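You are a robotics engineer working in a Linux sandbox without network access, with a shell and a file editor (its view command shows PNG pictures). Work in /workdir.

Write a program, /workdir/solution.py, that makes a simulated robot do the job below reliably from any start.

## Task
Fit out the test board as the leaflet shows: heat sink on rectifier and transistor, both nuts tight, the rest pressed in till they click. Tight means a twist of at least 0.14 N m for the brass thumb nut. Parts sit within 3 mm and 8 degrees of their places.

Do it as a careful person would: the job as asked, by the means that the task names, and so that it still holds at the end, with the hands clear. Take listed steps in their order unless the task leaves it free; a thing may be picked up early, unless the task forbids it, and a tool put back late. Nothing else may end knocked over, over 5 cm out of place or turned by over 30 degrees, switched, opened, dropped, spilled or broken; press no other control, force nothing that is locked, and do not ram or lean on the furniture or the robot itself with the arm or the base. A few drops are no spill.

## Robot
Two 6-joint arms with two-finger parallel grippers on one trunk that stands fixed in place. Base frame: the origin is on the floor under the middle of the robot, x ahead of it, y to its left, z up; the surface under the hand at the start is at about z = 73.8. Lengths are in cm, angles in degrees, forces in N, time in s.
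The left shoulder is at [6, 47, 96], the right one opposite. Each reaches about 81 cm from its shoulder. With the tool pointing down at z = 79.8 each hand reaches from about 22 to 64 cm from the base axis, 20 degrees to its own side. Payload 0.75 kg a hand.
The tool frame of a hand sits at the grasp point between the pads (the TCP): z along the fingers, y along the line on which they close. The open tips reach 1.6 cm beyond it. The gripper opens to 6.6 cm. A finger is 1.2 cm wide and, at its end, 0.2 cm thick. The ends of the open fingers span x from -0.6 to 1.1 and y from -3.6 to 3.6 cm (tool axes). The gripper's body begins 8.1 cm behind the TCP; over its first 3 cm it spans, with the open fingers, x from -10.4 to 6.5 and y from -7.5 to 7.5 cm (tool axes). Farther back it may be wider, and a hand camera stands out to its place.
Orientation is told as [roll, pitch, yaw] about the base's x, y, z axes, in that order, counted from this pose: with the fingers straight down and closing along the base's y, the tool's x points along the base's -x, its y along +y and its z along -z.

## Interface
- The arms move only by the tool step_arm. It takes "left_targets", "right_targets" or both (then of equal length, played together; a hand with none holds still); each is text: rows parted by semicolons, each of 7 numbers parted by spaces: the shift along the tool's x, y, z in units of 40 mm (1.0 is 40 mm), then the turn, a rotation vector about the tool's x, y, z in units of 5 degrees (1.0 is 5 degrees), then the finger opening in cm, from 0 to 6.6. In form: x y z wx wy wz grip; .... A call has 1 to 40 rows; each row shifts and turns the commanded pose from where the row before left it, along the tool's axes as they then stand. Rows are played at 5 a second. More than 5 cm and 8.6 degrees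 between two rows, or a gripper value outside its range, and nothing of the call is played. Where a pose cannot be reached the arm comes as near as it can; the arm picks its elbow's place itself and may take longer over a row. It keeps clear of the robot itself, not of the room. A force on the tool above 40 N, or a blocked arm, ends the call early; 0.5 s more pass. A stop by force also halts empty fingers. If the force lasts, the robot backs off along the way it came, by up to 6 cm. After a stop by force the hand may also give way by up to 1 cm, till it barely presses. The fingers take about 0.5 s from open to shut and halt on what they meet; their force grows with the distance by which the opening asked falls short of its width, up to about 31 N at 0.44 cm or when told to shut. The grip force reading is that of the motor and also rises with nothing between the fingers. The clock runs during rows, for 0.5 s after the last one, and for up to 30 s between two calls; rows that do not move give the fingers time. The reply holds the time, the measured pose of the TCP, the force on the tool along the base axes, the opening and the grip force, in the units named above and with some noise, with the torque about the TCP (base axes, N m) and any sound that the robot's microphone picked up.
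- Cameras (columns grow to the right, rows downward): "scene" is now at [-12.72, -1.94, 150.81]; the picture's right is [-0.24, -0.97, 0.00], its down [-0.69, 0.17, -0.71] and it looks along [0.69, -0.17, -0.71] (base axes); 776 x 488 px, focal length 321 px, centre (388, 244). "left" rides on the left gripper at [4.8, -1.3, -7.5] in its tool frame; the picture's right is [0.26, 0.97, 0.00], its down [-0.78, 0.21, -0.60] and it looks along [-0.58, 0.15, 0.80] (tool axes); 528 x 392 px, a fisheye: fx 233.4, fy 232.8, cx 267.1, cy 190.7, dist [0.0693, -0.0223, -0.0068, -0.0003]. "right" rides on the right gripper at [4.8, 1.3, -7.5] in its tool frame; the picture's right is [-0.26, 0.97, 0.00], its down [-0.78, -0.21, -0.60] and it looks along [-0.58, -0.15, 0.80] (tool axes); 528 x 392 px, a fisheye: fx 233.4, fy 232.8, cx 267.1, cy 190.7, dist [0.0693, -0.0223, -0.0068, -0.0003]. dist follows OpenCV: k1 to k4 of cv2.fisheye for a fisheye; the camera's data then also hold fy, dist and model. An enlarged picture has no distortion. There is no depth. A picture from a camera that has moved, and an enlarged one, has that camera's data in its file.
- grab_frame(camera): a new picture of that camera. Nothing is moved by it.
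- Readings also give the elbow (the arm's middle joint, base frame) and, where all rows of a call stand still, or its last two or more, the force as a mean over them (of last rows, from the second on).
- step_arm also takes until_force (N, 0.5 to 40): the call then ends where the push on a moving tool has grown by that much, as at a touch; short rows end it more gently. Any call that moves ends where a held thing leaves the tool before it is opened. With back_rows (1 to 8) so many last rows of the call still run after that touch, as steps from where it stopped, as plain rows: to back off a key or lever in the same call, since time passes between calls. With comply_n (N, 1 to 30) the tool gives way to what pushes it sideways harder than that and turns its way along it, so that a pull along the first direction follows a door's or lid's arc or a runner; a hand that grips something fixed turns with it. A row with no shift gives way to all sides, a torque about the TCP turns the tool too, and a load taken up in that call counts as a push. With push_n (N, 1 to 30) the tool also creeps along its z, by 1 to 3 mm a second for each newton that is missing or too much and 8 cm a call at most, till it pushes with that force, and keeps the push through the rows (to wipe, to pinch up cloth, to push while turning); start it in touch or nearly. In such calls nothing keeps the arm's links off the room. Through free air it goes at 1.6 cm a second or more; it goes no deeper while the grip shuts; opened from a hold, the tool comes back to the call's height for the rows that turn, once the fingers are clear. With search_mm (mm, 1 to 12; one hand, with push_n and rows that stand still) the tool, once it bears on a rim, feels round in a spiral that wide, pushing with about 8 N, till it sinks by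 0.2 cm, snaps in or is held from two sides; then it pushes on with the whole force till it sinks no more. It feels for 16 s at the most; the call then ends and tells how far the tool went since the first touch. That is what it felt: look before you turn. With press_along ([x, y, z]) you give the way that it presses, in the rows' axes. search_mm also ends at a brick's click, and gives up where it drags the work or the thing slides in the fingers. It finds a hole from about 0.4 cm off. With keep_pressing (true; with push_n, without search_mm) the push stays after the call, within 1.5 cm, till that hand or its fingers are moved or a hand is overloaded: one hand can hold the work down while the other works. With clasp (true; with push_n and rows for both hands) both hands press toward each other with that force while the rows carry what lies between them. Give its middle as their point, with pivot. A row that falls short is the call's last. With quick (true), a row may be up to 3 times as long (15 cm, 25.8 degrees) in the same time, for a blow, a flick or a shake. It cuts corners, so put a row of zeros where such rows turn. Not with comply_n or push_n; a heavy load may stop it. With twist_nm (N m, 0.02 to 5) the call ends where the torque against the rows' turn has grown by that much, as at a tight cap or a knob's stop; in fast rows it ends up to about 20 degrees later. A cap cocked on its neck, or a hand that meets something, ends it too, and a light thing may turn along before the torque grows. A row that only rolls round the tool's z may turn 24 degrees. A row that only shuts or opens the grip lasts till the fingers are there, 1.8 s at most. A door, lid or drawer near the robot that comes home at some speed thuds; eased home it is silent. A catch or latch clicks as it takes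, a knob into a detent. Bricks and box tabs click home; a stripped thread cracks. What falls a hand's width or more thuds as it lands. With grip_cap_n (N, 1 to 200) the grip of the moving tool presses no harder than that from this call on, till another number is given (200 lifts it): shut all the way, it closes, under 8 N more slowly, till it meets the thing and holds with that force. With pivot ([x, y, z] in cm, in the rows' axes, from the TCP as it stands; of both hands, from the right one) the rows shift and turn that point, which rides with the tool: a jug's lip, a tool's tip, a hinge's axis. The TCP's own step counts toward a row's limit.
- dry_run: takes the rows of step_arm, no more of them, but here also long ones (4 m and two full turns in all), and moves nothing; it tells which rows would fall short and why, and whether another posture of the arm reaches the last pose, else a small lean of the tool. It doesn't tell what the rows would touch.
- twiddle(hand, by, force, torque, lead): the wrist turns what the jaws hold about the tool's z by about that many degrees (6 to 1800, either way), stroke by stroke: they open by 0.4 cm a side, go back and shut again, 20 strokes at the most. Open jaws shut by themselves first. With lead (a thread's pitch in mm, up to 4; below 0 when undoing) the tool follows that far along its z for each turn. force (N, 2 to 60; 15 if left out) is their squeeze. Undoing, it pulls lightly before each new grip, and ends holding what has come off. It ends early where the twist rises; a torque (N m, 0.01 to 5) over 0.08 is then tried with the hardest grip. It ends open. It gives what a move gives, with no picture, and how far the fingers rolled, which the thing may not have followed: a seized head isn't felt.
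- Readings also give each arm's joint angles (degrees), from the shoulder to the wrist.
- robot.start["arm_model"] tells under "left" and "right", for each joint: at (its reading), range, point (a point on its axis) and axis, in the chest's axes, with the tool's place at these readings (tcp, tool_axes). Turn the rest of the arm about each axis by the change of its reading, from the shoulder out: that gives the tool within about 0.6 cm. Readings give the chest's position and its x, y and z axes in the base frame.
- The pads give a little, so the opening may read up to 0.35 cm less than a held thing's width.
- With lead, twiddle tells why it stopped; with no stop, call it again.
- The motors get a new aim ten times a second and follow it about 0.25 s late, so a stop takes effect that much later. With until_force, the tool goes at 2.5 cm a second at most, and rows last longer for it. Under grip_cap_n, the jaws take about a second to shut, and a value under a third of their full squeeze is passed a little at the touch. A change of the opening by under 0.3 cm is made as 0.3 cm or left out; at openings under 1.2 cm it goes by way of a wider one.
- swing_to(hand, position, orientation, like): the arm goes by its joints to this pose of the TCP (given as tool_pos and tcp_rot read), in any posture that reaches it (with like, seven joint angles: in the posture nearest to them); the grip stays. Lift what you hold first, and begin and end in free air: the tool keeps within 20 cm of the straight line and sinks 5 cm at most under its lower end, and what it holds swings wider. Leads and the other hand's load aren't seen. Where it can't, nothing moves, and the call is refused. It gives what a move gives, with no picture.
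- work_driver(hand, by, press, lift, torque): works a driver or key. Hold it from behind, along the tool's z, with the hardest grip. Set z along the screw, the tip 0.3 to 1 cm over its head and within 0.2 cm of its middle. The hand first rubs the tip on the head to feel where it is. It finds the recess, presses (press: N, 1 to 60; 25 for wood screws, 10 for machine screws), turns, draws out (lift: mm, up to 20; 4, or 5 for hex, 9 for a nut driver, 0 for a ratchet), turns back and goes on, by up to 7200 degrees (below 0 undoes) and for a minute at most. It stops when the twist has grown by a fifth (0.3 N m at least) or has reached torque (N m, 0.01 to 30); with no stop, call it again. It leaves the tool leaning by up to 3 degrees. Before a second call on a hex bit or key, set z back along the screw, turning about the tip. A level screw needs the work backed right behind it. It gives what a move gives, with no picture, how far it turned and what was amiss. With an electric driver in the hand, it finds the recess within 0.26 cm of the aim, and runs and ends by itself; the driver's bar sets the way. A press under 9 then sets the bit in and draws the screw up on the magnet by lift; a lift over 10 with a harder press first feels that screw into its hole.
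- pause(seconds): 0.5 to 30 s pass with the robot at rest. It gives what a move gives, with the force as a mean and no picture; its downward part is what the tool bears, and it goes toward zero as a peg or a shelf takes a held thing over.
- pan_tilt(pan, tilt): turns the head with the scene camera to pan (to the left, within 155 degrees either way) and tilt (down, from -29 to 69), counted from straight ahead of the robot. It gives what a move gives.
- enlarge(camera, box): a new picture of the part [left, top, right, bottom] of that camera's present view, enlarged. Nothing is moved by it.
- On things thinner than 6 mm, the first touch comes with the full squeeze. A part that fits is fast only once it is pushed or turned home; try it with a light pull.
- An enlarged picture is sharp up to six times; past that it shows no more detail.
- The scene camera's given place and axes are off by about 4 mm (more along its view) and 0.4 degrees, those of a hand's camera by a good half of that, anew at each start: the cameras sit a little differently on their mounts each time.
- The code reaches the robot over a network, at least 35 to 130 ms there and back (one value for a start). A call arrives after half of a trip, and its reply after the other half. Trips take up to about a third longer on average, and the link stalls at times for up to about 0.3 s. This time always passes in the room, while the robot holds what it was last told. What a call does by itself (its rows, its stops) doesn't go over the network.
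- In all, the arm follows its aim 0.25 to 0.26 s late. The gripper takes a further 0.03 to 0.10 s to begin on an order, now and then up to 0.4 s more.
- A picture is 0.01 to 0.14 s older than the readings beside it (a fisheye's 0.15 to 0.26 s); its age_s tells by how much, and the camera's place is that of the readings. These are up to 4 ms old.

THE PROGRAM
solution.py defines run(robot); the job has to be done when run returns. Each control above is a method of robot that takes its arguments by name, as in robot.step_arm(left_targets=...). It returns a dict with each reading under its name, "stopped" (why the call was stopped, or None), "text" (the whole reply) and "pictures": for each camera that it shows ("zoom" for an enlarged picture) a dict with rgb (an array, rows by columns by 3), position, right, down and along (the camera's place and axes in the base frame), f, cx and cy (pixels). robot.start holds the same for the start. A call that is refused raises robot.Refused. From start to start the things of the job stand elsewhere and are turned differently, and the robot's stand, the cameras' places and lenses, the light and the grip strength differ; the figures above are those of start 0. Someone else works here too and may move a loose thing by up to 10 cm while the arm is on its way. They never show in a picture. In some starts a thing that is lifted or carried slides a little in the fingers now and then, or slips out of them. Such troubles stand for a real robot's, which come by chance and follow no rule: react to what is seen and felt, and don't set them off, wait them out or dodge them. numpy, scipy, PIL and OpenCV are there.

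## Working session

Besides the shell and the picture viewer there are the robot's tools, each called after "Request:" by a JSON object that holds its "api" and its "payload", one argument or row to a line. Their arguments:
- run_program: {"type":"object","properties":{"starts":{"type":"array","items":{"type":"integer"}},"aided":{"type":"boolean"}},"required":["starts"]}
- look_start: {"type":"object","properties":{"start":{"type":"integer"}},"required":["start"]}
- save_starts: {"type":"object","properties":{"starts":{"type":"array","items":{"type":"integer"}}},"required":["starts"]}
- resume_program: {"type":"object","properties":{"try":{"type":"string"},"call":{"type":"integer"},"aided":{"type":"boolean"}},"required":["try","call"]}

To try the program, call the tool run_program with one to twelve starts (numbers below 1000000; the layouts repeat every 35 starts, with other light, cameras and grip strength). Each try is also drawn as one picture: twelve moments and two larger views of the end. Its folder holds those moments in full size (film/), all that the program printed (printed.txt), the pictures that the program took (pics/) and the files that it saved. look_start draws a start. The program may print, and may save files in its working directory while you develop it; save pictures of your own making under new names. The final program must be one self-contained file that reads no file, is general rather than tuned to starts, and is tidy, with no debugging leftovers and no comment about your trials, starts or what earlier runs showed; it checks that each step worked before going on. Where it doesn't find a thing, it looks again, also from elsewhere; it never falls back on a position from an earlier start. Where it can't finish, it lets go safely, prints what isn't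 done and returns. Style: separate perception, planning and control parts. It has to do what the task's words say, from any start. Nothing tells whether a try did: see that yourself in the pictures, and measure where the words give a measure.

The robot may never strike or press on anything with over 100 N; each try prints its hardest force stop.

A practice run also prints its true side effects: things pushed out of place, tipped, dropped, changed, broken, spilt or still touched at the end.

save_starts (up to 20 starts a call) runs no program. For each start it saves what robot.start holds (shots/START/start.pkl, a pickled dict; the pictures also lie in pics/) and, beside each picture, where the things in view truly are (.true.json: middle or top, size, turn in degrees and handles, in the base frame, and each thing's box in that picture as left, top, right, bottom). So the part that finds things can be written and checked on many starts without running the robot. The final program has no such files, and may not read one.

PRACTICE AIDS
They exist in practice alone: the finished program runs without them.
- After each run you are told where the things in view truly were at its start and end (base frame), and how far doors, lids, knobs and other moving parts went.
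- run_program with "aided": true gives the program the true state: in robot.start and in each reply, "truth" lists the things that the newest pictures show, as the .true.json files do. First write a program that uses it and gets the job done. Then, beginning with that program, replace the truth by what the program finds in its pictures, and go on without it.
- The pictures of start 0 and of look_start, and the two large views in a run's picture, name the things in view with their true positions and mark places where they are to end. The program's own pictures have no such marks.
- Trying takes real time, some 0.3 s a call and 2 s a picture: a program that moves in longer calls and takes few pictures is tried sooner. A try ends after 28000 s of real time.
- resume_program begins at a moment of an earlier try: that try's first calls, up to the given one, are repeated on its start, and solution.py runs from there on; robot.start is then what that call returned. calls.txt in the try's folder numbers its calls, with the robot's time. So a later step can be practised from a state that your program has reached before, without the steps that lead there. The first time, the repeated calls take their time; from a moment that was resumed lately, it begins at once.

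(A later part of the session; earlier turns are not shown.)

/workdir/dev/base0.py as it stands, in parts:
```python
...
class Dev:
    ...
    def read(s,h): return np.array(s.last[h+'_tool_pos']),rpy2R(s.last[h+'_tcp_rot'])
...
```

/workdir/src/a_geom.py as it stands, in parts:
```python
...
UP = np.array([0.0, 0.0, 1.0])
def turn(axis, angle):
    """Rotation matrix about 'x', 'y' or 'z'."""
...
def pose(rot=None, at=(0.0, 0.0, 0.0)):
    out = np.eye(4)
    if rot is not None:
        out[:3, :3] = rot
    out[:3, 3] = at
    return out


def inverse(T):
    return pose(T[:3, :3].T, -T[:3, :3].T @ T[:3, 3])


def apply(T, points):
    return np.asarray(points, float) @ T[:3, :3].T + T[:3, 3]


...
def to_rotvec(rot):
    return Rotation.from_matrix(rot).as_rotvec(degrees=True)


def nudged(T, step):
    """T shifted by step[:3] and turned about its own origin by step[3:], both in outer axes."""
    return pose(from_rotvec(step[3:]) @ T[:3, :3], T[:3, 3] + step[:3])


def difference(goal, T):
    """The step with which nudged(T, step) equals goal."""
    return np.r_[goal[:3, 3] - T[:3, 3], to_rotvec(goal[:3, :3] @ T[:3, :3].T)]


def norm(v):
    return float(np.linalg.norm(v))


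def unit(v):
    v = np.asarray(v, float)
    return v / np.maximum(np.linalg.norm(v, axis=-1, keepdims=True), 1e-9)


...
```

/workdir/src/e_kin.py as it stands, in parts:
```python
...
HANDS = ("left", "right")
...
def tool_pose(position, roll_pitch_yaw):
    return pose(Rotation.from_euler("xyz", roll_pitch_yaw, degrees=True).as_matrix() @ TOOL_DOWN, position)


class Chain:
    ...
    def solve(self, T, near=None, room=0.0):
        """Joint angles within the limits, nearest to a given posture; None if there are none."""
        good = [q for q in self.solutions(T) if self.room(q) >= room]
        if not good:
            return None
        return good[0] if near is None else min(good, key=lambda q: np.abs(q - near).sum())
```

```bash
cd /workdir; cat > src/b_shape.py <<'EOF'

# =============================================================================================
# Models: convex solids and shapes made of them
# =============================================================================================

class Solid:
    """A convex body, given by its corners. Edges between nearly level faces count as smooth."""

    def __init__(self, corners, colour=None, radius=0.0):
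        self.corners = np.asarray(corners, float)
        self.colour, self.radius = colour, radius
        self.hull = ConvexHull(self.corners)
        _, first = np.unique(np.round(self.hull.equations, 4) + 0.0, axis=0, return_index=True)
        self.planes = self.hull.equations[np.sort(first)]
        self.middle = self.corners.mean(0)
        self.reach = float(np.linalg.norm(self.corners - self.middle, axis=1).max())

    def edges(self):
        """Ends and face normals of each edge."""
        hull, found = self.hull, []
        for i, neighbours in enumerate(hull.neighbors):
            for k, j in enumerate(neighbours):
                n1, n2 = hull.equations[i, :3], hull.equations[j, :3]
                if j > i and n1 @ n2 < 0.9999:
                    a, b = self.corners[np.delete(hull.simplices[i], k)]
                    found.append((a, b, n1, n2))
        return found

    def depth(self, points):
        """Distance of points outside the solid (a lower bound); negative inside."""
        return (points @ self.planes[:, :3].T + self.planes[:, 3]).max(-1)

    def hides(self, points, eye, shrink=0.01):
        """Which points the solid hides from the eye."""
        rays = eye - points
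        along = np.clip(((self.middle - points) * rays).sum(1) / (rays * rays).sum(1), 0, 1)
        near = np.flatnonzero(np.linalg.norm(points + rays * along[:, None] - self.middle, axis=1) < self.reach)
        hidden = np.zeros(len(points), bool)
        if len(near):
            out = points[near] @ self.planes[:, :3].T + self.planes[:, 3] + shrink
            rate = rays[near] @ self.planes[:, :3].T
            cross = -out / np.where(np.abs(rate) < 1e-9, 1e-9, rate)
            enter = np.where(rate <= -1e-9, cross, 0.0).max(1)
            leave = np.where(rate > -1e-9, cross, 1.0).min(1)
            hidden[near] = np.maximum(enter, 0.0) < np.minimum(leave, 1.0)
        return hidden


def block(size, at=(0, 0, 0), colour=None, radius=0.0):
    signs = np.array(list(itertools.product((-0.5, 0.5), repeat=3)))
    return Solid(signs * size + at, colour, radius)


def circle(diameter, count=32):
    angles = (np.arange(count) + 0.5) * 2 * np.pi / count
    return np.c_[np.cos(angles), np.sin(angles), np.zeros(count)] * diameter / 2


def drum(diameter, height, at=(0, 0, 0), colour=None, axis="z", radius=0.0):
    ring = circle(diameter)
    corners = np.vstack([ring - UP * height / 2, ring + UP * height / 2])
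    return Solid((corners if axis == "z" else corners[:, [0, 2, 1]]) + at, colour, radius)


class Shape:
    """Solids that move together, with points spread along their edges for matching with pictures.

    Further lines (ends, two face normals) may be given. A line is graded if its first face is
    always the lighter side in a picture.
    """

    def __init__(self, solids, lines=(), graded=(), spacing=0.12, outline=None):
        self.solids = list(solids)
        edges = [(*edge, solid.radius, False) for solid in (self.solids if outline is None else outline)
                 for edge in solid.edges()]
        edges += [(*edge, 0.0, False) for edge in lines] + [(*edge, 0.0, True) for edge in graded]
        columns = []
        for a, b, n1, n2, radius, is_graded in edges:
            a, b = np.asarray(a, float), np.asarray(b, float)
            length, tangent = norm(b - a), unit(b - a)
            trim = min(radius, length / 4) if length > 0.5 else 0.0
            count = max(1, round((length - 2 * trim) / spacing))
            smooth = np.dot(n1, n2) > 0.95 and not np.allclose(n1, n2)
            radius = 0.0 if smooth else radius
            inset = radius * (np.add(n1, n2)) / (1 + np.dot(n1, n2))
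            for share in (np.arange(count) + 0.5) / count:
                columns.append(np.r_[a + tangent * (trim + share * (length - 2 * trim)) - inset, tangent, n1, n2,
                                     radius, smooth, is_graded, length / count])
        table = np.array(columns)
        for solid in self.solids:
            table = table[solid.depth(table[:, :3]) > -0.012 - 1.01 * table[:, 12]]
        self.points, self.tangents, self.first, self.second = (table[:, i:i + 3] for i in (0, 3, 6, 9))
        self.radii, self.lengths = table[:, 12], table[:, 15]
        self.smooth, self.graded = table[:, 13] > 0, table[:, 14] > 0

    def seen_from(self, eye):
        """Index, place, outward direction and outline flag of the edge points that an eye sees."""
        rays = unit(eye - self.points)
        one, two = (self.first * rays).sum(1), (self.second * rays).sum(1)
        outline = (one > 0) != (two > 0)
        crease = (np.minimum(one, two) > 0.12) & ~self.smooth
        index = np.flatnonzero(outline | crease)
        outline = outline[index]
        middle = unit(self.first[index] + self.second[index])
        across = unit(np.cross(self.tangents[index], rays[index]))
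        away = np.where(outline[:, None] & ~self.graded[index, None], middle, self.second[index] - self.first[index])
        away[np.abs(away).sum(1) < 1e-6] = 1.0
        across *= np.where((across * away).sum(1) < 0, -1.0, 1.0)[:, None]
        points = self.points[index] + np.where(outline[:, None], across, middle) * self.radii[index, None]
        keep = np.ones(len(index), bool)
        for solid in self.solids:
            keep[keep] = ~solid.hides(points[keep], eye, 0.015 + 0.6 * solid.radius)
        return index[keep], points[keep], across[keep], outline[keep]

EOF
cat > src/d_view.py <<'EOF'

# =============================================================================================
# Perception: pictures, and fitting a shape's edges to them
# =============================================================================================

def sample(image, pixels):
    """Interpolated colours at an array of (column, row) places."""
    flat = np.asarray(pixels, np.float32).reshape(-1, 2)
    count = len(flat)
    flat = np.vstack([flat, np.zeros((-count % 256 + 256 * (count == 0), 2), np.float32)]).reshape(-1, 256, 2)
    values = cv2.remap(image, flat, None, cv2.INTER_LINEAR, borderMode=cv2.BORDER_REPLICATE)
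    return values.reshape(-1, *image.shape[2:])[:count].reshape(*np.shape(pixels)[:-1], *image.shape[2:])


class View:
    """A picture with its lens and the camera's pose, and the bodies known to stand in its way."""

    def __init__(self, picture):
        self.image = cv2.GaussianBlur(picture["rgb"].astype(np.float32), (0, 0), 0.7)
        left, _, right = np.linalg.svd(np.column_stack([picture[k] for k in ("right", "down", "along")]))
        self.pose = pose(left @ right, picture["position"])
        self.focal = np.array([picture["f"], picture.get("fy", picture["f"])], float)
        self.centre = np.array([picture["cx"], picture["cy"]], float) - 0.5
        self.bend = np.array(picture["dist"], float) if picture.get("model") == "fisheye" else None
        self.size = np.array(self.image.shape[1::-1])
        self.blockers = []

    @property
    def eye(self):
        return self.pose[:3, 3]

    def project(self, points):
        local = (np.asarray(points, float) - self.eye) @ self.pose[:3, :3]
        if self.bend is None:
            return self.centre + self.focal * local[..., :2] / np.maximum(local[..., 2:], 1e-3)
        off = np.maximum(np.linalg.norm(local[..., :2], axis=-1, keepdims=True), 1e-9)
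        angle = np.minimum(np.arctan2(off, local[..., 2:]), 1.45)
        angle = angle * np.polyval(np.r_[self.bend[::-1], 1.0], angle ** 2)
        return self.centre + self.focal * local[..., :2] / off * angle

    def shows(self, points, border=3):
        """Which points fall inside the picture with no known body in front."""
        points = np.atleast_2d(points)
        pixels = self.project(points)
        inside = ((pixels > border) & (pixels < self.size - 1 - border)).all(1)
        inside &= unit(points - self.eye) @ self.pose[:3, 2] > (0.2 if self.bend is None else 0.6)
        for T, solids, grow in self.blockers:
            back = inverse(T)
            local, eye = apply(back, points), apply(back, self.eye)
            for solid in solids:
                inside[inside] = ~solid.hides(local[inside], eye, -grow)
        return inside


class EdgeSearch:
    """Colour steps found across the edges that a shape, at a given pose, would show in a view."""

    def __init__(self, view, shape, T, reach):
        index, points, across, outline = shape.seen_from(apply(inverse(T), view.eye))
        world = apply(T, points)
        keep = view.shows(world) if len(world) else np.zeros(0, bool)
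        self.view, self.index, self.points, self.outline = view, index[keep], points[keep], outline[keep]
        world, across = world[keep], across[keep] @ T[:3, :3].T
        self.pixels = view.project(world)
        along = (view.project(world + 0.01 * shape.tangents[self.index] @ T[:3, :3].T) - self.pixels) / 0.01
        outward = (view.project(world + 0.01 * across) - self.pixels) / 0.01
        self.normals = unit(along)[:, ::-1] * [1, -1]
        self.scale = (self.normals * outward).sum(1)
        self.normals *= np.where(self.scale < 0, -1.0, 1.0)[:, None]
        self.scale = np.maximum(np.abs(self.scale), 1.0)
        self.lengths = shape.lengths[self.index] * np.linalg.norm(along, axis=1) / self.scale
        self.stride = np.maximum(0.7, self.scale * reach / 18)
        self.offsets = np.arange(-21, 22) * self.stride[:, None]
        line = self.pixels[:, None] + self.offsets[..., None] * self.normals[:, None]
        side = unit(along)[:, None] * np.clip(0.04 * self.scale, 0.8, 3.0)[:, None, None]
        self.colours = sum(sample(view.image, line + k * side) for k in (-1, 0, 1)) / 3
        tones = np.log(self.colours + 25.0)
        steps = np.zeros_like(tones)
        steps[:, 2:-2] = (tones[:, :-4] + 2 * tones[:, 1:-3] - 2 * tones[:, 3:-1] - tones[:, 4:]) / 3
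        self.strength = np.linalg.norm(steps, axis=2)
        graded = shape.graded[self.index]
        drop = np.zeros_like(self.strength)
        drop[:, 1:-1] = (self.colours[:, :-2, 0] - self.colours[:, 2:, 0]) / 160
        self.strength[graded] = np.maximum(drop[graded], 0)

    def nearest(self, reach):
        """For each point the offset (pixels) of the likeliest step, and how clear it is (0 to 1)."""
        s = self.strength
        peak = np.zeros_like(s, bool)
        peak[:, 3:-3] = (s[:, 3:-3] >= s[:, 2:-4]) & (s[:, 3:-3] > s[:, 4:-2])
        width = np.maximum(self.scale * reach * 0.6, 1.0)[:, None]
        merit = peak * s / (s + 0.15) * np.exp(-0.5 * (self.offsets / width) ** 2)
        rows, best = np.arange(len(s)), np.clip(merit.argmax(1), 1, s.shape[1] - 2)
        a, b, c = s[rows, best - 1], s[rows, best], s[rows, best + 1]
        fraction = np.clip(0.5 * (a - c) / np.minimum(a - 2 * b + c, -1e-6), -0.5, 0.5)
        clear = (merit[rows, best] > 0) * b ** 2 / (b ** 2 + 0.06 ** 2)
        return self.offsets[rows, best] + fraction * self.stride, clear


class Fit:
    """A pose fitted to pictures: support is the share of the visible edge length that was found."""

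    def __init__(self, T, support=0.0, length=0.0, information=None):
        self.pose, self.support, self.length = T, support, length
        self.information = np.zeros((6, 6)) if information is None else information


def fit_shape(views, shape, T, spread, reaches=(0.3, 0.2, 0.12, 0.08, 0.05, 0.05), expected=None):
    """Moves a shape till its edges lie on colour steps.

    spread holds the six standard deviations (cm, degrees) by which the pose may differ from the
    expected one; reaches are the widths searched, round by round.
    """
    expected = T if expected is None else expected
    prior = np.diag(1.0 / np.asarray(spread, float) ** 2)
    result = Fit(T)
    for reach in reaches:
        found = []
        for view in views:
            search = EdgeSearch(view, shape, T, reach)
            offset, clear = search.nearest(reach)
            found.append((search, search.pixels + offset[:, None] * search.normals, clear))
        length = sum(search.lengths.sum() for search, _, _ in found)
        if length < 0.5:
            return Fit(T)
        for _ in range(3):
            information, pull, support = np.zeros((6, 6)), np.zeros(6), 0.0
            for search, targets, clear in found:
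                world = apply(T, search.points)
                pixels = search.view.project(world)
                miss = ((targets - pixels) * search.normals).sum(1) / search.scale
                slope = np.column_stack([((search.view.project(world + 0.01 * axis) - pixels) * search.normals).sum(1)
                                         for axis in np.eye(3)]) / (0.01 * search.scale[:, None])
                rows = np.hstack([slope, np.radians(np.cross(world - T[:3, 3], slope))])
                noise = np.maximum(0.012, 0.35 / search.scale)
                trust = clear * search.lengths / (1 + (miss / np.maximum(reach / 3, 1.5 * noise)) ** 2) ** 2
                information += rows.T @ (rows * (trust / noise ** 2)[:, None])
                pull += rows.T @ (trust / noise ** 2 * miss)
                support += (clear * search.lengths * (np.abs(miss) < np.maximum(0.045, 3 * noise))).sum()
            T = nudged(T, np.linalg.solve(information + prior, pull + prior @ difference(expected, T)))
        result = Fit(T, support / length, length, information)
    return result

EOF
cat > dev/lib.py <<'EOF'
import glob,os,pickle,json,time
for _f in sorted(glob.glob('/workdir/src/*.py')):
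    exec(compile(open(_f).read(),_f,'exec'))
np.set_printoptions(suppress=True,linewidth=200)
def draw(view,items,sc=2,crop=None):
    im=cv2.resize(np.clip(view.image,0,255).astype(np.uint8),None,fx=sc,fy=sc,interpolation=cv2.INTER_CUBIC)
    for shape,T,col in items:
        i,p,a,o=shape.seen_from(apply(inverse(T),view.eye))
        w=apply(T,p); w=w[view.shows(w)] if len(w) else w
        for u,v in (view.project(w)+0.5)*sc-0.5: cv2.circle(im,(int(u*16),int(v*16)),12,col,-1,cv2.LINE_AA,4)
    return im
def savim(im,f='/workdir/pics/m.png'): cv2.imwrite(f,np.ascontiguousarray(im[...,::-1]))
def tile(ims,cols,size=None):
    if size: ims=[cv2.resize(m,size,interpolation=cv2.INTER_AREA) for m in ims]
    h=max(m.shape[0] for m in ims); w=max(m.shape[1] for m in ims)
    W=np.zeros((h*((len(ims)+cols-1)//cols),w*cols,3),np.uint8)
    for i,m in enumerate(ims): W[(i//cols)*h:(i//cols)*h+m.shape[0],(i%cols)*w:(i%cols)*w+m.shape[1]]=m
    return W
def Q(r,h): return np.delete(np.array(r[h+'_joint angles'],float),2)
EOF
cat > dev/q2.py <<'EOF'
exec(open('/workdir/dev/lib.py').read())
L=pickle.load(open('runs/005_start0/log.pkl','rb'))
n=0
for i,(t,r,c) in enumerate(L):
    if t.startswith('part') and n<4:
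        n+=1
        a=View(list(L[i-1][1]['pictures'].values())[0]); b=View(r['pictures']['zoom'])
        print(r['text'],b.focal,b.centre,(inverse(a.pose)@b.pose)[:3].round(4).tolist(), a.project(b.eye+b.pose[:3,2]))
L=pickle.load(open('runs/006_start0/log.pkl','rb'))
n=0
for i,(t,r,c) in enumerate(L):
    if t.startswith('zoom l') and n<2:
        n+=1
        a=View(list(L[i-1][1]['pictures'].values())[0]); b=View(r['pictures']['zoom'])
        print(r.keys(),r['text'],b.focal,b.centre,(inverse(a.pose)@b.pose)[:3].round(4).tolist(), a.project(b.eye+b.pose[:3,2]),a.project(b.eye+b.pose[:3,2]+b.pose[:3,0]*264/b.focal[0]),a.project(b.eye+b.pose[:3,2]-b.pose[:3,0]*264/b.focal[0]))
for s in (0,12,5):
  L=pickle.load(open(f'runs/006_start{s}/log.pkl','rb'))
  for h in HANDS:
    M=[]
    for i,(t,r,c) in enumerate(L):
        if t=='grab '+h:
            p=L[i-1][1]; M.append(inverse(tool_pose(p[h+'_tool_pos'],p[h+'_tcp_rot']))@View(r['pictures'][h]).pose); pic=r['pictures'][h]
    print(s,h,np.mean(M,0)[:3].round(4).tolist(),np.std(M,0)[:3].max().round(3),pic['f'],pic['cx'],pic['cy'],pic['dist'])
EOF
python3 dev/q2.py
```

```text
3.03 times; it has an f, cx and cy of its own [707.5 707.5] [263.7 513.9] [[1.0, -0.0, -0.0, 0.0], [0.0, 1.0, 0.0001, 0.0], [0.0, -0.0001, 1.0, 0.0]] [266.59996382 190.21626548]
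2.96 times; it has an f, cx and cy of its own [691.6 691.6] [267.4 538.5] [[1.0, 0.0001, -0.0, 0.0], [-0.0001, 1.0, -0.0, 0.0], [0.0, 0.0, 1.0, 0.0]] [266.59261414 190.19822897]
1.43 times; it has an f, cx and cy of its own [333.2 333.2] [276.9 415.3] [[1.0, 0.0, -0.0001, 0.0], [-0.0, 1.0, -0.0, 0.0], [0.0001, 0.0, 1.0, 0.0]] [266.57936522 190.19763576]
1.43 times; it has an f, cx and cy of its own [333.2 333.2] [247.6 422.3] [[1.0, 0.0, 0.0, 0.0], [-0.0, 1.0, -0.0, 0.0], [-0.0, 0.0, 1.0, 0.0]] [266.60279164 190.19141129]
dict_keys(['stopped', 'text', '1.52 times; it has an f, cx and cy of its own', 'truth', 'pictures']) 1.52 times; it has an f, cx and cy of its own [355.1 355.1] [255.8 413.5] [[1.0, 0.0, -0.0, 0.0], [0.0, 1.0, 0.0, 0.0], [0.0, -0.0, 1.0, 0.0]] [266.58861991 190.20246294] [419.39976557 190.20216903] [113.7760399  190.20216894]
dict_keys(['stopped', 'text', '1.52 times; it has an f, cx and cy of its own', 'truth', 'pictures']) 1.52 times; it has an f, cx and cy of its own [355.1 355.1] [255.8 413.5] [[1.0, -0.0, -0.0, 0.0], [-0.0, 1.0, 0.0, 0.0], [-0.0, 0.0, 1.0, 0.0]] [266.6 190.2] [419.4118628 190.2      ] [113.7881372 190.2      ]
0 left [[0.2542, -0.7761, -0.5772, 4.7832], [0.9671, 0.2037, 0.1521, -1.2451], [-0.0005, -0.5969, 0.8023, -7.5941]] 0.074 233.4 267.1 190.7 [ 0.0693 -0.0223 -0.0068 -0.0003]
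0 right [[-0.2571, -0.7756, -0.5765, 4.7636], [0.9664, -0.2064, -0.1533, 1.2816], [-0.0001, -0.5966, 0.8026, -7.5729]] 0.068 233.4 267.1 190.7 [ 0.0693 -0.0223 -0.0068 -0.0003]
12 left [[0.2561, -0.776, -0.5764, 4.8131], [0.9666, 0.2056, 0.1527, -1.2643], [0.0001, -0.5963, 0.8028, -7.6251]] 0.061 233.4 267.1 190.7 [ 0.0693 -0.0223 -0.0068 -0.0003]
12 right [[-0.2561, -0.7758, -0.5767, 4.7634], [0.9666, -0.2053, -0.1531, 1.2817], [0.0004, -0.5967, 0.8025, -7.5623]] 0.085 233.4 267.1 190.7 [ 0.0693 -0.0223 -0.0068 -0.0003]
5 left [[0.2558, -0.7756, -0.5771, 4.7887], [0.9667, 0.2051, 0.1528, -1.2542], [-0.0002, -0.597, 0.8023, -7.5819]] 0.055 233.4 267.1 190.7 [ 0.0693 -0.0223 -0.0068 -0.0003]
5 right [[-0.2562, -0.7756, -0.5769, 4.8023], [0.9666, -0.2057, -0.1528, 1.2453], [-0.0002, -0.5968, 0.8024, -7.5339]] 0.065 233.4 267.1 190.7 [ 0.0693 -0.0223 -0.0068 -0.0003]
```

```bash
cd /workdir; cat > dev/q3.py <<'EOF'
exec(open('/workdir/dev/lib.py').read())
SOCK={'rect':[-5.55,5.8,2.8,2.8],'trans':[-1.15,5.8,3.6,2.4],'L1':[7.75,5.8,3.2,2.0],'C1':[-7.7,1.05,3.6,1.6],'C2':[-2.55,1.05,3.6,1.6],'C3':[2.8,1.05,3.6,2.2],'T1':[7.95,1.05,2.4,2.2],
'C4':[-8.1,-2.9,2.6,1.3],'K1':[-3.55,-2.9,2.1,1.7],'C5':[.85,-2.9,1.6,0],'C6':[4.5,-2.9,1.6,0],'C7':[8.25,-2.9,1.3,0],'F1':[-7.7,-6.25,3,1.2],'J1':[-1.15,-6.25,4.4,1.0],'B1':[5.8,-6.25,1.5,0]}
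def loop(w,d,off,z,at):
    if d: P=np.array([[-1,-1,0],[1,-1,0],[1,1,0],[-1,1,0]])*[w/2+off,d/2+off,0]
    else: P=circle(w+2*off,24)
    P=P+[at[0],at[1],z]
    return [(a,b,unit(np.cross(b-a,UP))) for a,b in zip(P,np.roll(P,-1,0))]
def sock_lines(n,kind,off,z):
    x,y,w,d=SOCK[n]
    if kind=='top': return [(a,b,UP,o) for a,b,o in loop(w,d,off,z,(x,y))]
    if kind=='foot': return [(a,b,o,o*0.999-UP*0.04) for a,b,o in loop(w,d,off,z,(x,y))]
    if kind=='lip': return [(a,b,unit(UP-o),-o) for a,b,o in loop(w,d,off,z,(x,y))]
H={n:(0.35 if n in('rect','trans') else 0.55) for n in SOCK}
def board(off=.325): return Shape([],graded=[l for n in SOCK for l in sock_lines(n,'top',off,H[n])],spacing=.25)
def coarse(view,B,T):
    # rectified white-on-green correlation
    S=8;us,vs=np.meshgrid(np.arange(-16*S,16*S)/S,np.arange(-14*S,14*S)/S)
    P=apply(T,np.stack([us,vs,us*0+.5],-1).reshape(-1,3))
    im=sample(view.image,view.project(P)).reshape(*us.shape,3); ok=view.shows(P).reshape(us.shape)
    w=(im.min(2)>150)*1.0-0.5*(im[...,1]>im[...,0]*1.4); w=cv2.GaussianBlur((w*ok).astype('f4'),(0,0),1.5)
    best=(-1e9,)
    for a in np.arange(-9,9.1,1):
        t=np.zeros((20*S,24*S),'f4')
        for n in SOCK:
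            pts=np.array([l[0] for l in sock_lines(n,'top',.17,0)])@turn('z',a).T
            cv2.polylines(t,[np.int32((pts[:,:2]+[12,10])*S*16)],True,1,2,cv2.LINE_8,4)
        m=cv2.matchTemplate(w,t,cv2.TM_CCORR); _,v,_,loc=cv2.minMaxLoc(m)
        if v>best[0]: best=(v,a,loc)
    return T@pose(turn('z',best[1]),[best[2][0]/S-4,best[2][1]/S-4,0])
if __name__=='__main__':
    B=board(); data=[]; ims=[]
    for s,bc in ((0,(53.4,4.8)),(12,(48.4,-.2)),(5,(43.4,-.2))):
        L=pickle.load(open(f'runs/006_start{s}/log.pkl','rb'))
        T0=pose(turn('z',-90),[*bc,75.5])
        for i,(t,r,c) in enumerate(L):
            if not r['pictures'] or t.startswith('swing'): continue
            v=View(list(r['pictures'].values())[0])
            T=coarse(v,B,T0)
            f=fit_shape([v],B,T,[1,1,1,5,5,5] if 'scene' not in t else [1,1,.02,.5,.5,5],(.5,.5,.4,.3,.3,.2,.2,.12,.08,.05,.05))
            if s==0 or f.support<.5: print(s,t,difference(f.pose,T0).round(2),round(f.support,2),round(f.length))
            data.append((s,i,t,f.pose,f.support))
            if len(ims)<6: ims.append(draw(v,[(B,f.pose,(255,0,255))],1))
    savim(tile(ims,3)); pickle.dump(data,open('dev/bfit.pkl','wb'))
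EOF
time python3 dev/q3.py
```

```text
0 zoom scene [ 0.03  0.02  0.01  0.   -0.29 -0.06] 0.94 138
0 grab left [-0.74  0.6  -0.23  3.09  1.26 -4.01] 0.74 135
0 zoom left [-0.74  0.61 -0.25  2.83  1.21 -3.97] 0.63 109
0 grab left [-4.   -3.6   0.23 -1.17 -1.23  5.23] 0.19 145
0 grab left [-0.78  1.57 -0.43  4.05  1.73 -3.55] 0.91 118
0 zoom left [-0.76  1.57 -0.44  3.75  1.49 -3.47] 0.87 129
0 grab left [-4.08 -3.67  0.27 -2.7   0.41  5.42] 0.14 139
0 grab left [-3.79 -4.16 -0.49  1.27 -4.27 -9.46] 0.12 129
0 zoom left [-3.66 -4.12 -0.43  5.57 -2.58 -5.6 ] 0.1 130
0 grab left [-0.4   1.48 -0.17  4.47  1.33 -2.37] 0.76 139
0 grab left [-4.08 -3.92  0.15 -1.58 -3.98 -9.03] 0.11 145
0 zoom left [ 0.98  1.84  0.8   4.61 -0.44 -0.06] 0.78 122
0 grab left [-4.02 -3.91 -0.   -2.49  0.79  9.3 ] 0.17 125
0 grab left [-0.6   1.32 -0.41  4.07  1.41 -3.52] 0.87 138
0 zoom left [-0.58  1.34 -0.38  3.87  1.55 -3.59] 0.83 139
0 grab left [-0.13  1.32 -0.11  3.61  1.68 -2.96] 0.84 128
0 grab left [-0.42  1.37  0.01  3.93  1.46 -2.37] 0.66 140
0 zoom left [-0.38  1.39 -0.02  3.84  1.57 -2.29] 0.72 110
0 grab left [-3.99 -2.34 -0.32  3.8  -2.75 -7.3 ] 0.13 123
0 grab left [ 0.37  1.4   0.42  4.08  0.07 -1.42] 0.76 141
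0 zoom left [ 0.39  1.42  0.44  4.21  0.41 -1.33] 0.78 142
0 grab left [-0.29  1.65 -0.07  4.33  1.5  -2.55] 0.88 142
0 grab right [ 0.14 -0.63  0.03 -2.11 -0.23 -0.85] 0.6 135
0 zoom right [ 0.16 -0.59  0.02 -2.14 -0.03 -0.71] 0.68 136
0 grab right [-0.57 -0.35 -0.26 -2.37  1.45  0.33] 0.82 141
0 grab right [-0.02 -0.59  0.1  -1.95  0.45 -1.04] 0.92 128
0 zoom right [-0.01 -0.6   0.09 -1.72  0.45 -1.  ] 0.95 129
0 grab right [ 0.28 -0.43  0.19 -1.39  0.29 -1.12] 0.73 141
0 grab right [ 0.29 -0.6   0.26 -1.55 -0.03 -1.18] 0.69 137
0 zoom right [ 0.29 -0.6   0.27 -1.52 -0.01 -1.2 ] 0.7 110
0 grab right [-0.15 -0.54 -0.2  -1.97  0.32 -0.34] 0.66 133
0 grab right [-0.17 -0.47 -0.06 -2.16  0.45 -0.6 ] 0.78 140
0 zoom right [-0.16 -0.51 -0.06 -1.8   0.82 -0.53] 0.78 139
0 grab right [ 0.2  -0.56  0.25 -1.74 -0.01 -1.08] 0.63 133
0 grab right [-0.22 -0.52  0.11 -1.89  0.48 -0.65] 0.71 152
0 zoom right [-0.23 -0.55  0.11 -1.85  0.57 -0.71] 0.76 121
0 grab right [ 0.14 -0.59 -0.01 -1.77  0.49 -0.54] 0.58 136
0 grab right [-0.08 -0.46 -0.12 -2.    0.93 -0.69] 0.9 143
0 zoom right [-0.08 -0.47 -0.1  -1.67  1.08 -0.68] 0.91 132
0 grab right [ 0.38 -0.39  0.44 -1.19 -0.78 -1.3 ] 0.69 137
0 grab right [ 0.32 -0.98  0.19 -2.2  -1.27 -1.1 ] 0.6 141
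0 zoom right [ 0.39 -0.96  0.14 -2.24 -0.78 -1.14] 0.63 122
0 grab right [ 0.22 -0.69 -0.01 -2.07 -0.26 -0.9 ] 0.52 129
12 grab left [-4.37 -4.27 -0.71  1.38  1.84 -3.74] 0.16 126
12 grab left [-3.56 -3.81  0.34  3.89 -3.45  2.86] 0.14 141
12 grab left [-3.38 -3.55  0.4   3.65 -1.23  8.37] 0.18 131
12 grab left [-3.81 -4.07 -0.08  2.32  0.71 -2.39] 0.19 127
12 grab left [-4.11 -3.97 -0.35 -1.97  0.5  -1.06] 0.18 141
12 grab right [-3.82 -3.84  0.49  2.48 -2.29 -1.58] 0.16 127
5 zoom left [-3.9   4.12  0.31 -8.75  0.37 -1.92] 0.12 93
5 grab left [-3.85 -3.48 -0.21 -2.54 -0.43 -2.63] 0.15 146
5 grab left [-4.03 -4.47 -0.27 -0.37 -1.5   5.41] 0.17 124
5 grab right [-4.22 -4.01 -0.77 -4.29 -5.82 -1.  ] 0.2 126
5 zoom right [-4.07 -4.11 -0.27  8.32 -0.99  8.99] 0.11 137
5 grab right [-2.77 -3.83 -0.36 -0.53  2.55  7.96] 0.15 126
5 grab right [-3.96 -4.1  -0.22  4.01  3.98  9.61] 0.13 137
5 grab right [-4.12 -4.31 -0.1  -0.84  1.72  3.17] 0.17 128
5 grab right [-4.05 -3.96 -0.15 -1.19 -1.18  1.06] 0.12 140
real	0m24.610s
user	0m24.597s
sys	0m0.196s
```

View /workdir/pics/m.png

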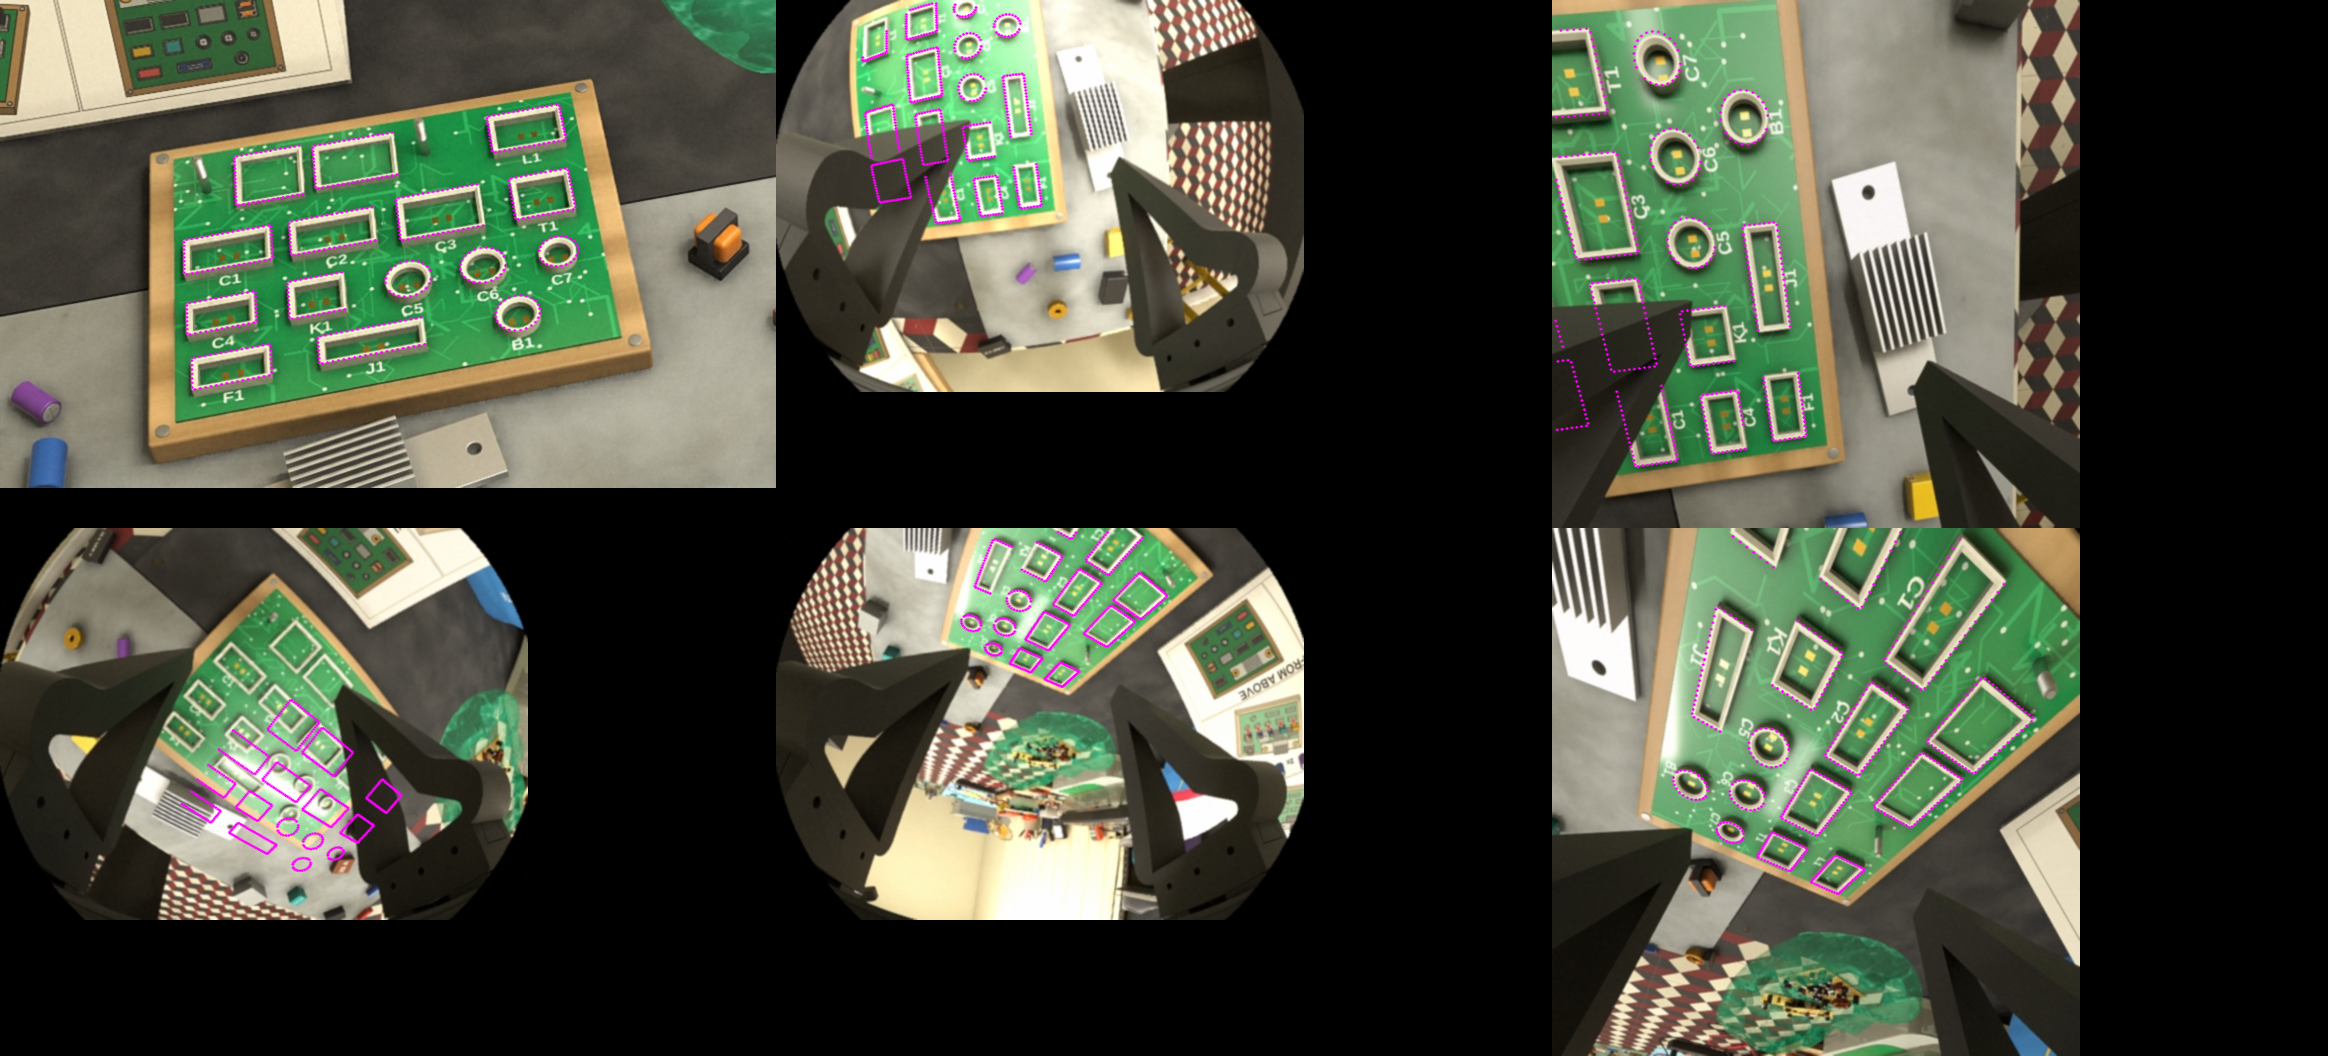

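```bash
cd /workdir; python3 - <<'EOF'
s=open('dev/q3.py').read()
s=s.replace("w=(im.min(2)>150)*1.0-0.5*(im[...,1]>im[...,0]*1.4); w=cv2.GaussianBlur((w*ok).astype('f4'),(0,0),1.5)",
"r=im[...,0].copy(); th=np.clip(cv2.morphologyEx(r,cv2.MORPH_TOPHAT,np.ones((7,7)))/100,0,1); g=cv2.dilate(((im[...,1]>1.3*im[...,0])&(im[...,1]>1.1*im[...,2])).astype('u1'),np.ones((7,7))); w=(th*g*ok).astype('f4'); w=cv2.GaussianBlur(w,(0,0),1.5)-cv2.GaussianBlur(w,(0,0),6)")
s=s.replace("if s==0 or f.support<.5","if f.support<.45").replace("if len(ims)<6","if 0").replace("savim(tile(ims,3)); ","")
open('dev/q3.py','w').write(s)
EOF
python3 dev/q3.py
cat > dev/q4.py <<'EOF'
__name__='x'; exec(open('/workdir/dev/q3.py').read())
data=pickle.load(open('dev/bfit.pkl','rb')); Ls={s:pickle.load(open(f'runs/006_start{s}/log.pkl','rb')) for s in (0,12,5)}
V=[[View(list(Ls[s][i][1]['pictures'].values())[0]),T,t] for s,i,t,T,sup in data if t.startswith('zoom') and sup>.5]
print(len(V))
OFF={n:.325 for n in SOCK}
def sshape(n): return Shape([],graded=sock_lines(n,'top',OFF[n],H[n])+sock_lines(n,'foot',OFF[n],0),spacing=.15)
for it in range(5):
    B=Shape([],graded=[l for n in SOCK for l in sock_lines(n,'top',OFF[n],H[n])+sock_lines(n,'foot',OFF[n],0)],spacing=.25)
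    sup=[]
    for v in V:
        f=fit_shape([v[0]],B,v[1],[1,1,1,5,5,5],(.12,.08,.05)); v[1]=f.pose; sup.append(f.support)
    print('support',np.mean(sup).round(3))
    for n in SOCK:
        sh=sshape(n); A=[];b=[];W=[]
        for v,T,t in V:
            e=EdgeSearch(v,sh,T,.1)
            if len(e.points)==0: continue
            o,c=e.nearest(.1); w=apply(T,e.points)
            sl=np.column_stack([((v.project(w+.01*T[:3,k])-e.pixels)*e.normals).sum(1) for k in range(3)])/.01/e.scale[:,None]
            top=e.points[:,2]>.1; out=np.where(top[:,None],sh.second[e.index],sh.first[e.index])
            A.append(np.c_[sl[:,:2],sl[:,2]*top,(sl*out).sum(1),sl[:,2]*~top,1/e.scale]); b.append(o/e.scale); W.append(c)
        A=np.vstack(A);b=np.hstack(b);W=np.hstack(W); x=np.zeros(6)
        for k in range(5):
            w=W/(1+((b-A@x)/.03)**2); x=np.linalg.solve(A.T@(A*w[:,None])+np.diag([0,0,0,0,0,.01]),A.T@(w*b))
        SOCK[n][0]+=x[0];SOCK[n][1]+=x[1];H[n]+=x[2]-x[4]*0;OFF[n]+=x[3]
        if it==4: print(n,np.round(SOCK[n],3),'H',round(H[n],3),'off',round(OFF[n],3),'foot',x[4].round(3),'pxbias',x[5].round(2),'rms',np.sqrt(np.average((b-A@x)**2,weights=w)).round(3))
pickle.dump((SOCK,H,OFF),open('dev/board.pkl','wb'))
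for v,T,t in V:
    if 'scene' in t: print(T[:3,3],to_rotvec(T[:3,:3]@turn('z',90)))
EOF
time python3 dev/q4.py
```

```text
45
support 0.744
support 0.783
support 0.734
support 0.667
support 0.677
rect [-5.496  5.778  2.8    2.8  ] H 0.306 off 0.282 foot -1.118 pxbias 0.1 rms 0.017
trans [-1.164  5.789  3.6    2.4  ] H 0.288 off 0.257 foot 3.305 pxbias 0.53 rms 0.019
L1 [7.725 5.804 3.2   2.   ] H 0.487 off 0.273 foot 0.667 pxbias 0.36 rms 0.016
C1 [-7.654  1.055  3.6    1.6  ] H 0.542 off 0.271 foot 0.193 pxbias 0.31 rms 0.018
C2 [-2.542  1.061  3.6    1.6  ] H 0.536 off 0.263 foot -0.057 pxbias 0.53 rms 0.017
C3 [2.788 1.065 3.6   2.2  ] H 0.534 off 0.269 foot 0.06 pxbias 0.4 rms 0.017
T1 [7.928 1.075 2.4   2.2  ] H 0.526 off 0.296 foot 0.54 pxbias 0.05 rms 0.014
C4 [-8.035 -2.868  2.6    1.3  ] H 0.565 off 0.224 foot 1.586 pxbias 1.31 rms 0.022
K1 [-3.525 -2.866  2.1    1.7  ] H 0.555 off 0.278 foot 0.588 pxbias 0.28 rms 0.019
C5 [ 0.818 -2.864  1.6    0.   ] H 0.519 off 0.265 foot 0.283 pxbias 0.52 rms 0.02
C6 [ 4.477 -2.864  1.6    0.   ] H 0.515 off 0.271 foot 0.592 pxbias 0.45 rms 0.02
C7 [ 8.134 -2.868  1.3    0.   ] H 0.524 off 0.258 foot 0.708 pxbias 0.36 rms 0.018
F1 [-7.65  -6.199  3.     1.2  ] H 0.568 off 0.255 foot -1.958 pxbias 0.57 rms 0.023
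J1 [-1.16  -6.202  4.4    1.   ] H 0.573 off 0.253 foot 0.156 pxbias 0.71 rms 0.022
B1 [ 5.769 -6.213  1.5    0.   ] H 0.531 off 0.277 foot 0.645 pxbias 0.33 rms 0.022
[52.81026674  4.78322211 76.20190481] [-0.0037893  -0.54012559 -0.07303134]
[47.72348143 -0.09311333 76.4178283 ] [-0.21006298 -0.59313882 -0.28601774]
[43.00149275 -0.19420689 76.81177599] [-0.23799237 -0.85716178 -0.07655609]
real	0m6.621s
user	0m6.509s
sys	0m0.304s
```

```bash
cd /workdir; python3 - <<'EOF'
s=open('src/b_shape.py').read()
s=s.replace('''    Further lines (ends, two face normals) may be given. A line is graded if its first face is
    always the lighter side in a picture.
    """

    def __init__(self, solids, lines=(), graded=(), spacing=0.12, outline=None):
        self.solids = list(solids)
        edges = [(*edge, solid.radius, False) for solid in (self.solids if outline is None else outline)
                 for edge in solid.edges()]
        edges += [(*edge, 0.0, False) for edge in lines] + [(*edge, 0.0, True) for edge in graded]
        columns = []
        for a, b, n1, n2, radius, is_graded in edges:''','''    Further lines may be given, each by its ends, its two face normals and its kind: RIDGE or
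    HOLLOW, plus GRADED if its first face is always the redder or lighter side in a picture.
    """

    def __init__(self, solids, lines=(), spacing=0.12):
        self.solids = list(solids)
        edges = [(*edge, RIDGE, solid.radius) for solid in self.solids for edge in solid.edges()]
        columns = []
        for a, b, n1, n2, kind, radius in edges + [(*line, 0.0) for line in lines]:''')
s=s.replace("smooth = np.dot(n1, n2) > 0.95 and not np.allclose(n1, n2)","smooth = np.dot(n1, n2) > 0.95")
s=s.replace("radius, smooth, is_graded, length / count","radius, smooth, kind, length / count")
s=s.replace("self.smooth, self.graded = table[:, 13] > 0, table[:, 14] > 0","kinds = table[:, 14].astype(int)\n        self.smooth, self.hollow, self.graded = table[:, 13] > 0, kinds & HOLLOW > 0, kinds & GRADED > 0")
s=s.replace("outline = (one > 0) != (two > 0)","outline = ((one > 0) != (two > 0)) & ~self.hollow")
s=s.replace("away[np.abs(away).sum(1) < 1e-6] = 1.0","away[self.hollow[index]] *= -1")
s=s.replace('class Solid:','RIDGE, HOLLOW, GRADED = 0, 1, 2\n\n\nclass Solid:')
open('src/b_shape.py','w').write(s)
s=open('dev/q3.py').read()
s=s.replace("(a,b,UP,o) for","(a,b,UP,o,GRADED) for").replace("(a,b,o,o*0.999-UP*0.04) for","(a,b,o,UP,GRADED+HOLLOW) for").replace("(a,b,unit(UP-o),-o)","(a,b,unit(UP-o),-o,GRADED)").replace("graded=","lines=")
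open('dev/q3.py','w').write(s)
s=open('dev/q4.py').read().replace("graded=","lines=").replace("range(5):\n    B","range(9):\n    B").replace("it==4","it==8")
s=s.replace("pickle.dump(","k=15.45/(SOCK['L1'][0]-SOCK['C1'][0]); print(k); pickle.dump(")
open('dev/q4.py','w').write(s)
EOF
python3 dev/q4.py
```

```text
45
support 0.647
support 0.697
support 0.693
support 0.697
support 0.696
support 0.694
support 0.692
support 0.69
support 0.688
rect [-5.481  5.773  2.8    2.8  ] H 0.368 off 0.268 foot 0.032 pxbias 0.25 rms 0.023
trans [-1.148  5.77   3.6    2.4  ] H 0.373 off 0.261 foot 0.042 pxbias 0.41 rms 0.023
L1 [7.735 5.784 3.2   2.   ] H 0.537 off 0.282 foot -0.0 pxbias 0.18 rms 0.02
C1 [-7.661  1.064  3.6    1.6  ] H 0.582 off 0.275 foot 0.026 pxbias 0.27 rms 0.017
C2 [-2.535  1.06   3.6    1.6  ] H 0.586 off 0.269 foot 0.037 pxbias 0.45 rms 0.018
C3 [2.796 1.056 3.6   2.2  ] H 0.583 off 0.267 foot 0.052 pxbias 0.47 rms 0.019
T1 [7.932 1.062 2.4   2.2  ] H 0.566 off 0.292 foot 0.035 pxbias 0.09 rms 0.019
C4 [-8.066 -2.872  2.6    1.3  ] H 0.59 off 0.283 foot 0.037 pxbias 0.3 rms 0.017
K1 [-3.528 -2.875  2.1    1.7  ] H 0.588 off 0.282 foot 0.049 pxbias 0.32 rms 0.017
C5 [ 0.826 -2.883  1.6    0.   ] H 0.562 off 0.284 foot 0.07 pxbias 0.22 rms 0.018
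C6 [ 4.482 -2.887  1.6    0.   ] H 0.562 off 0.283 foot 0.114 pxbias 0.24 rms 0.02
C7 [ 8.138 -2.891  1.3    0.   ] H 0.557 off 0.268 foot 0.091 pxbias 0.19 rms 0.021
F1 [-7.681 -6.227  3.     1.2  ] H 0.604 off 0.284 foot 0.042 pxbias 0.25 rms 0.016
J1 [-1.155 -6.236  4.4    1.   ] H 0.6 off 0.292 foot 0.037 pxbias 0.16 rms 0.015
B1 [ 5.769 -6.249  1.5    0.   ] H 0.569 off 0.289 foot 0.13 pxbias 0.14 rms 0.02
1.0034988805402763
[52.85834353  4.78500143 76.12447909] [ 0.13024648 -0.17069699  0.1280988 ]
[47.7572795  -0.09584953 76.35434865] [-0.02192336 -0.1258737  -0.0401271 ]
[43.04057264 -0.19531783 76.73214268] [-0.03507595 -0.33203664  0.14938437]
```

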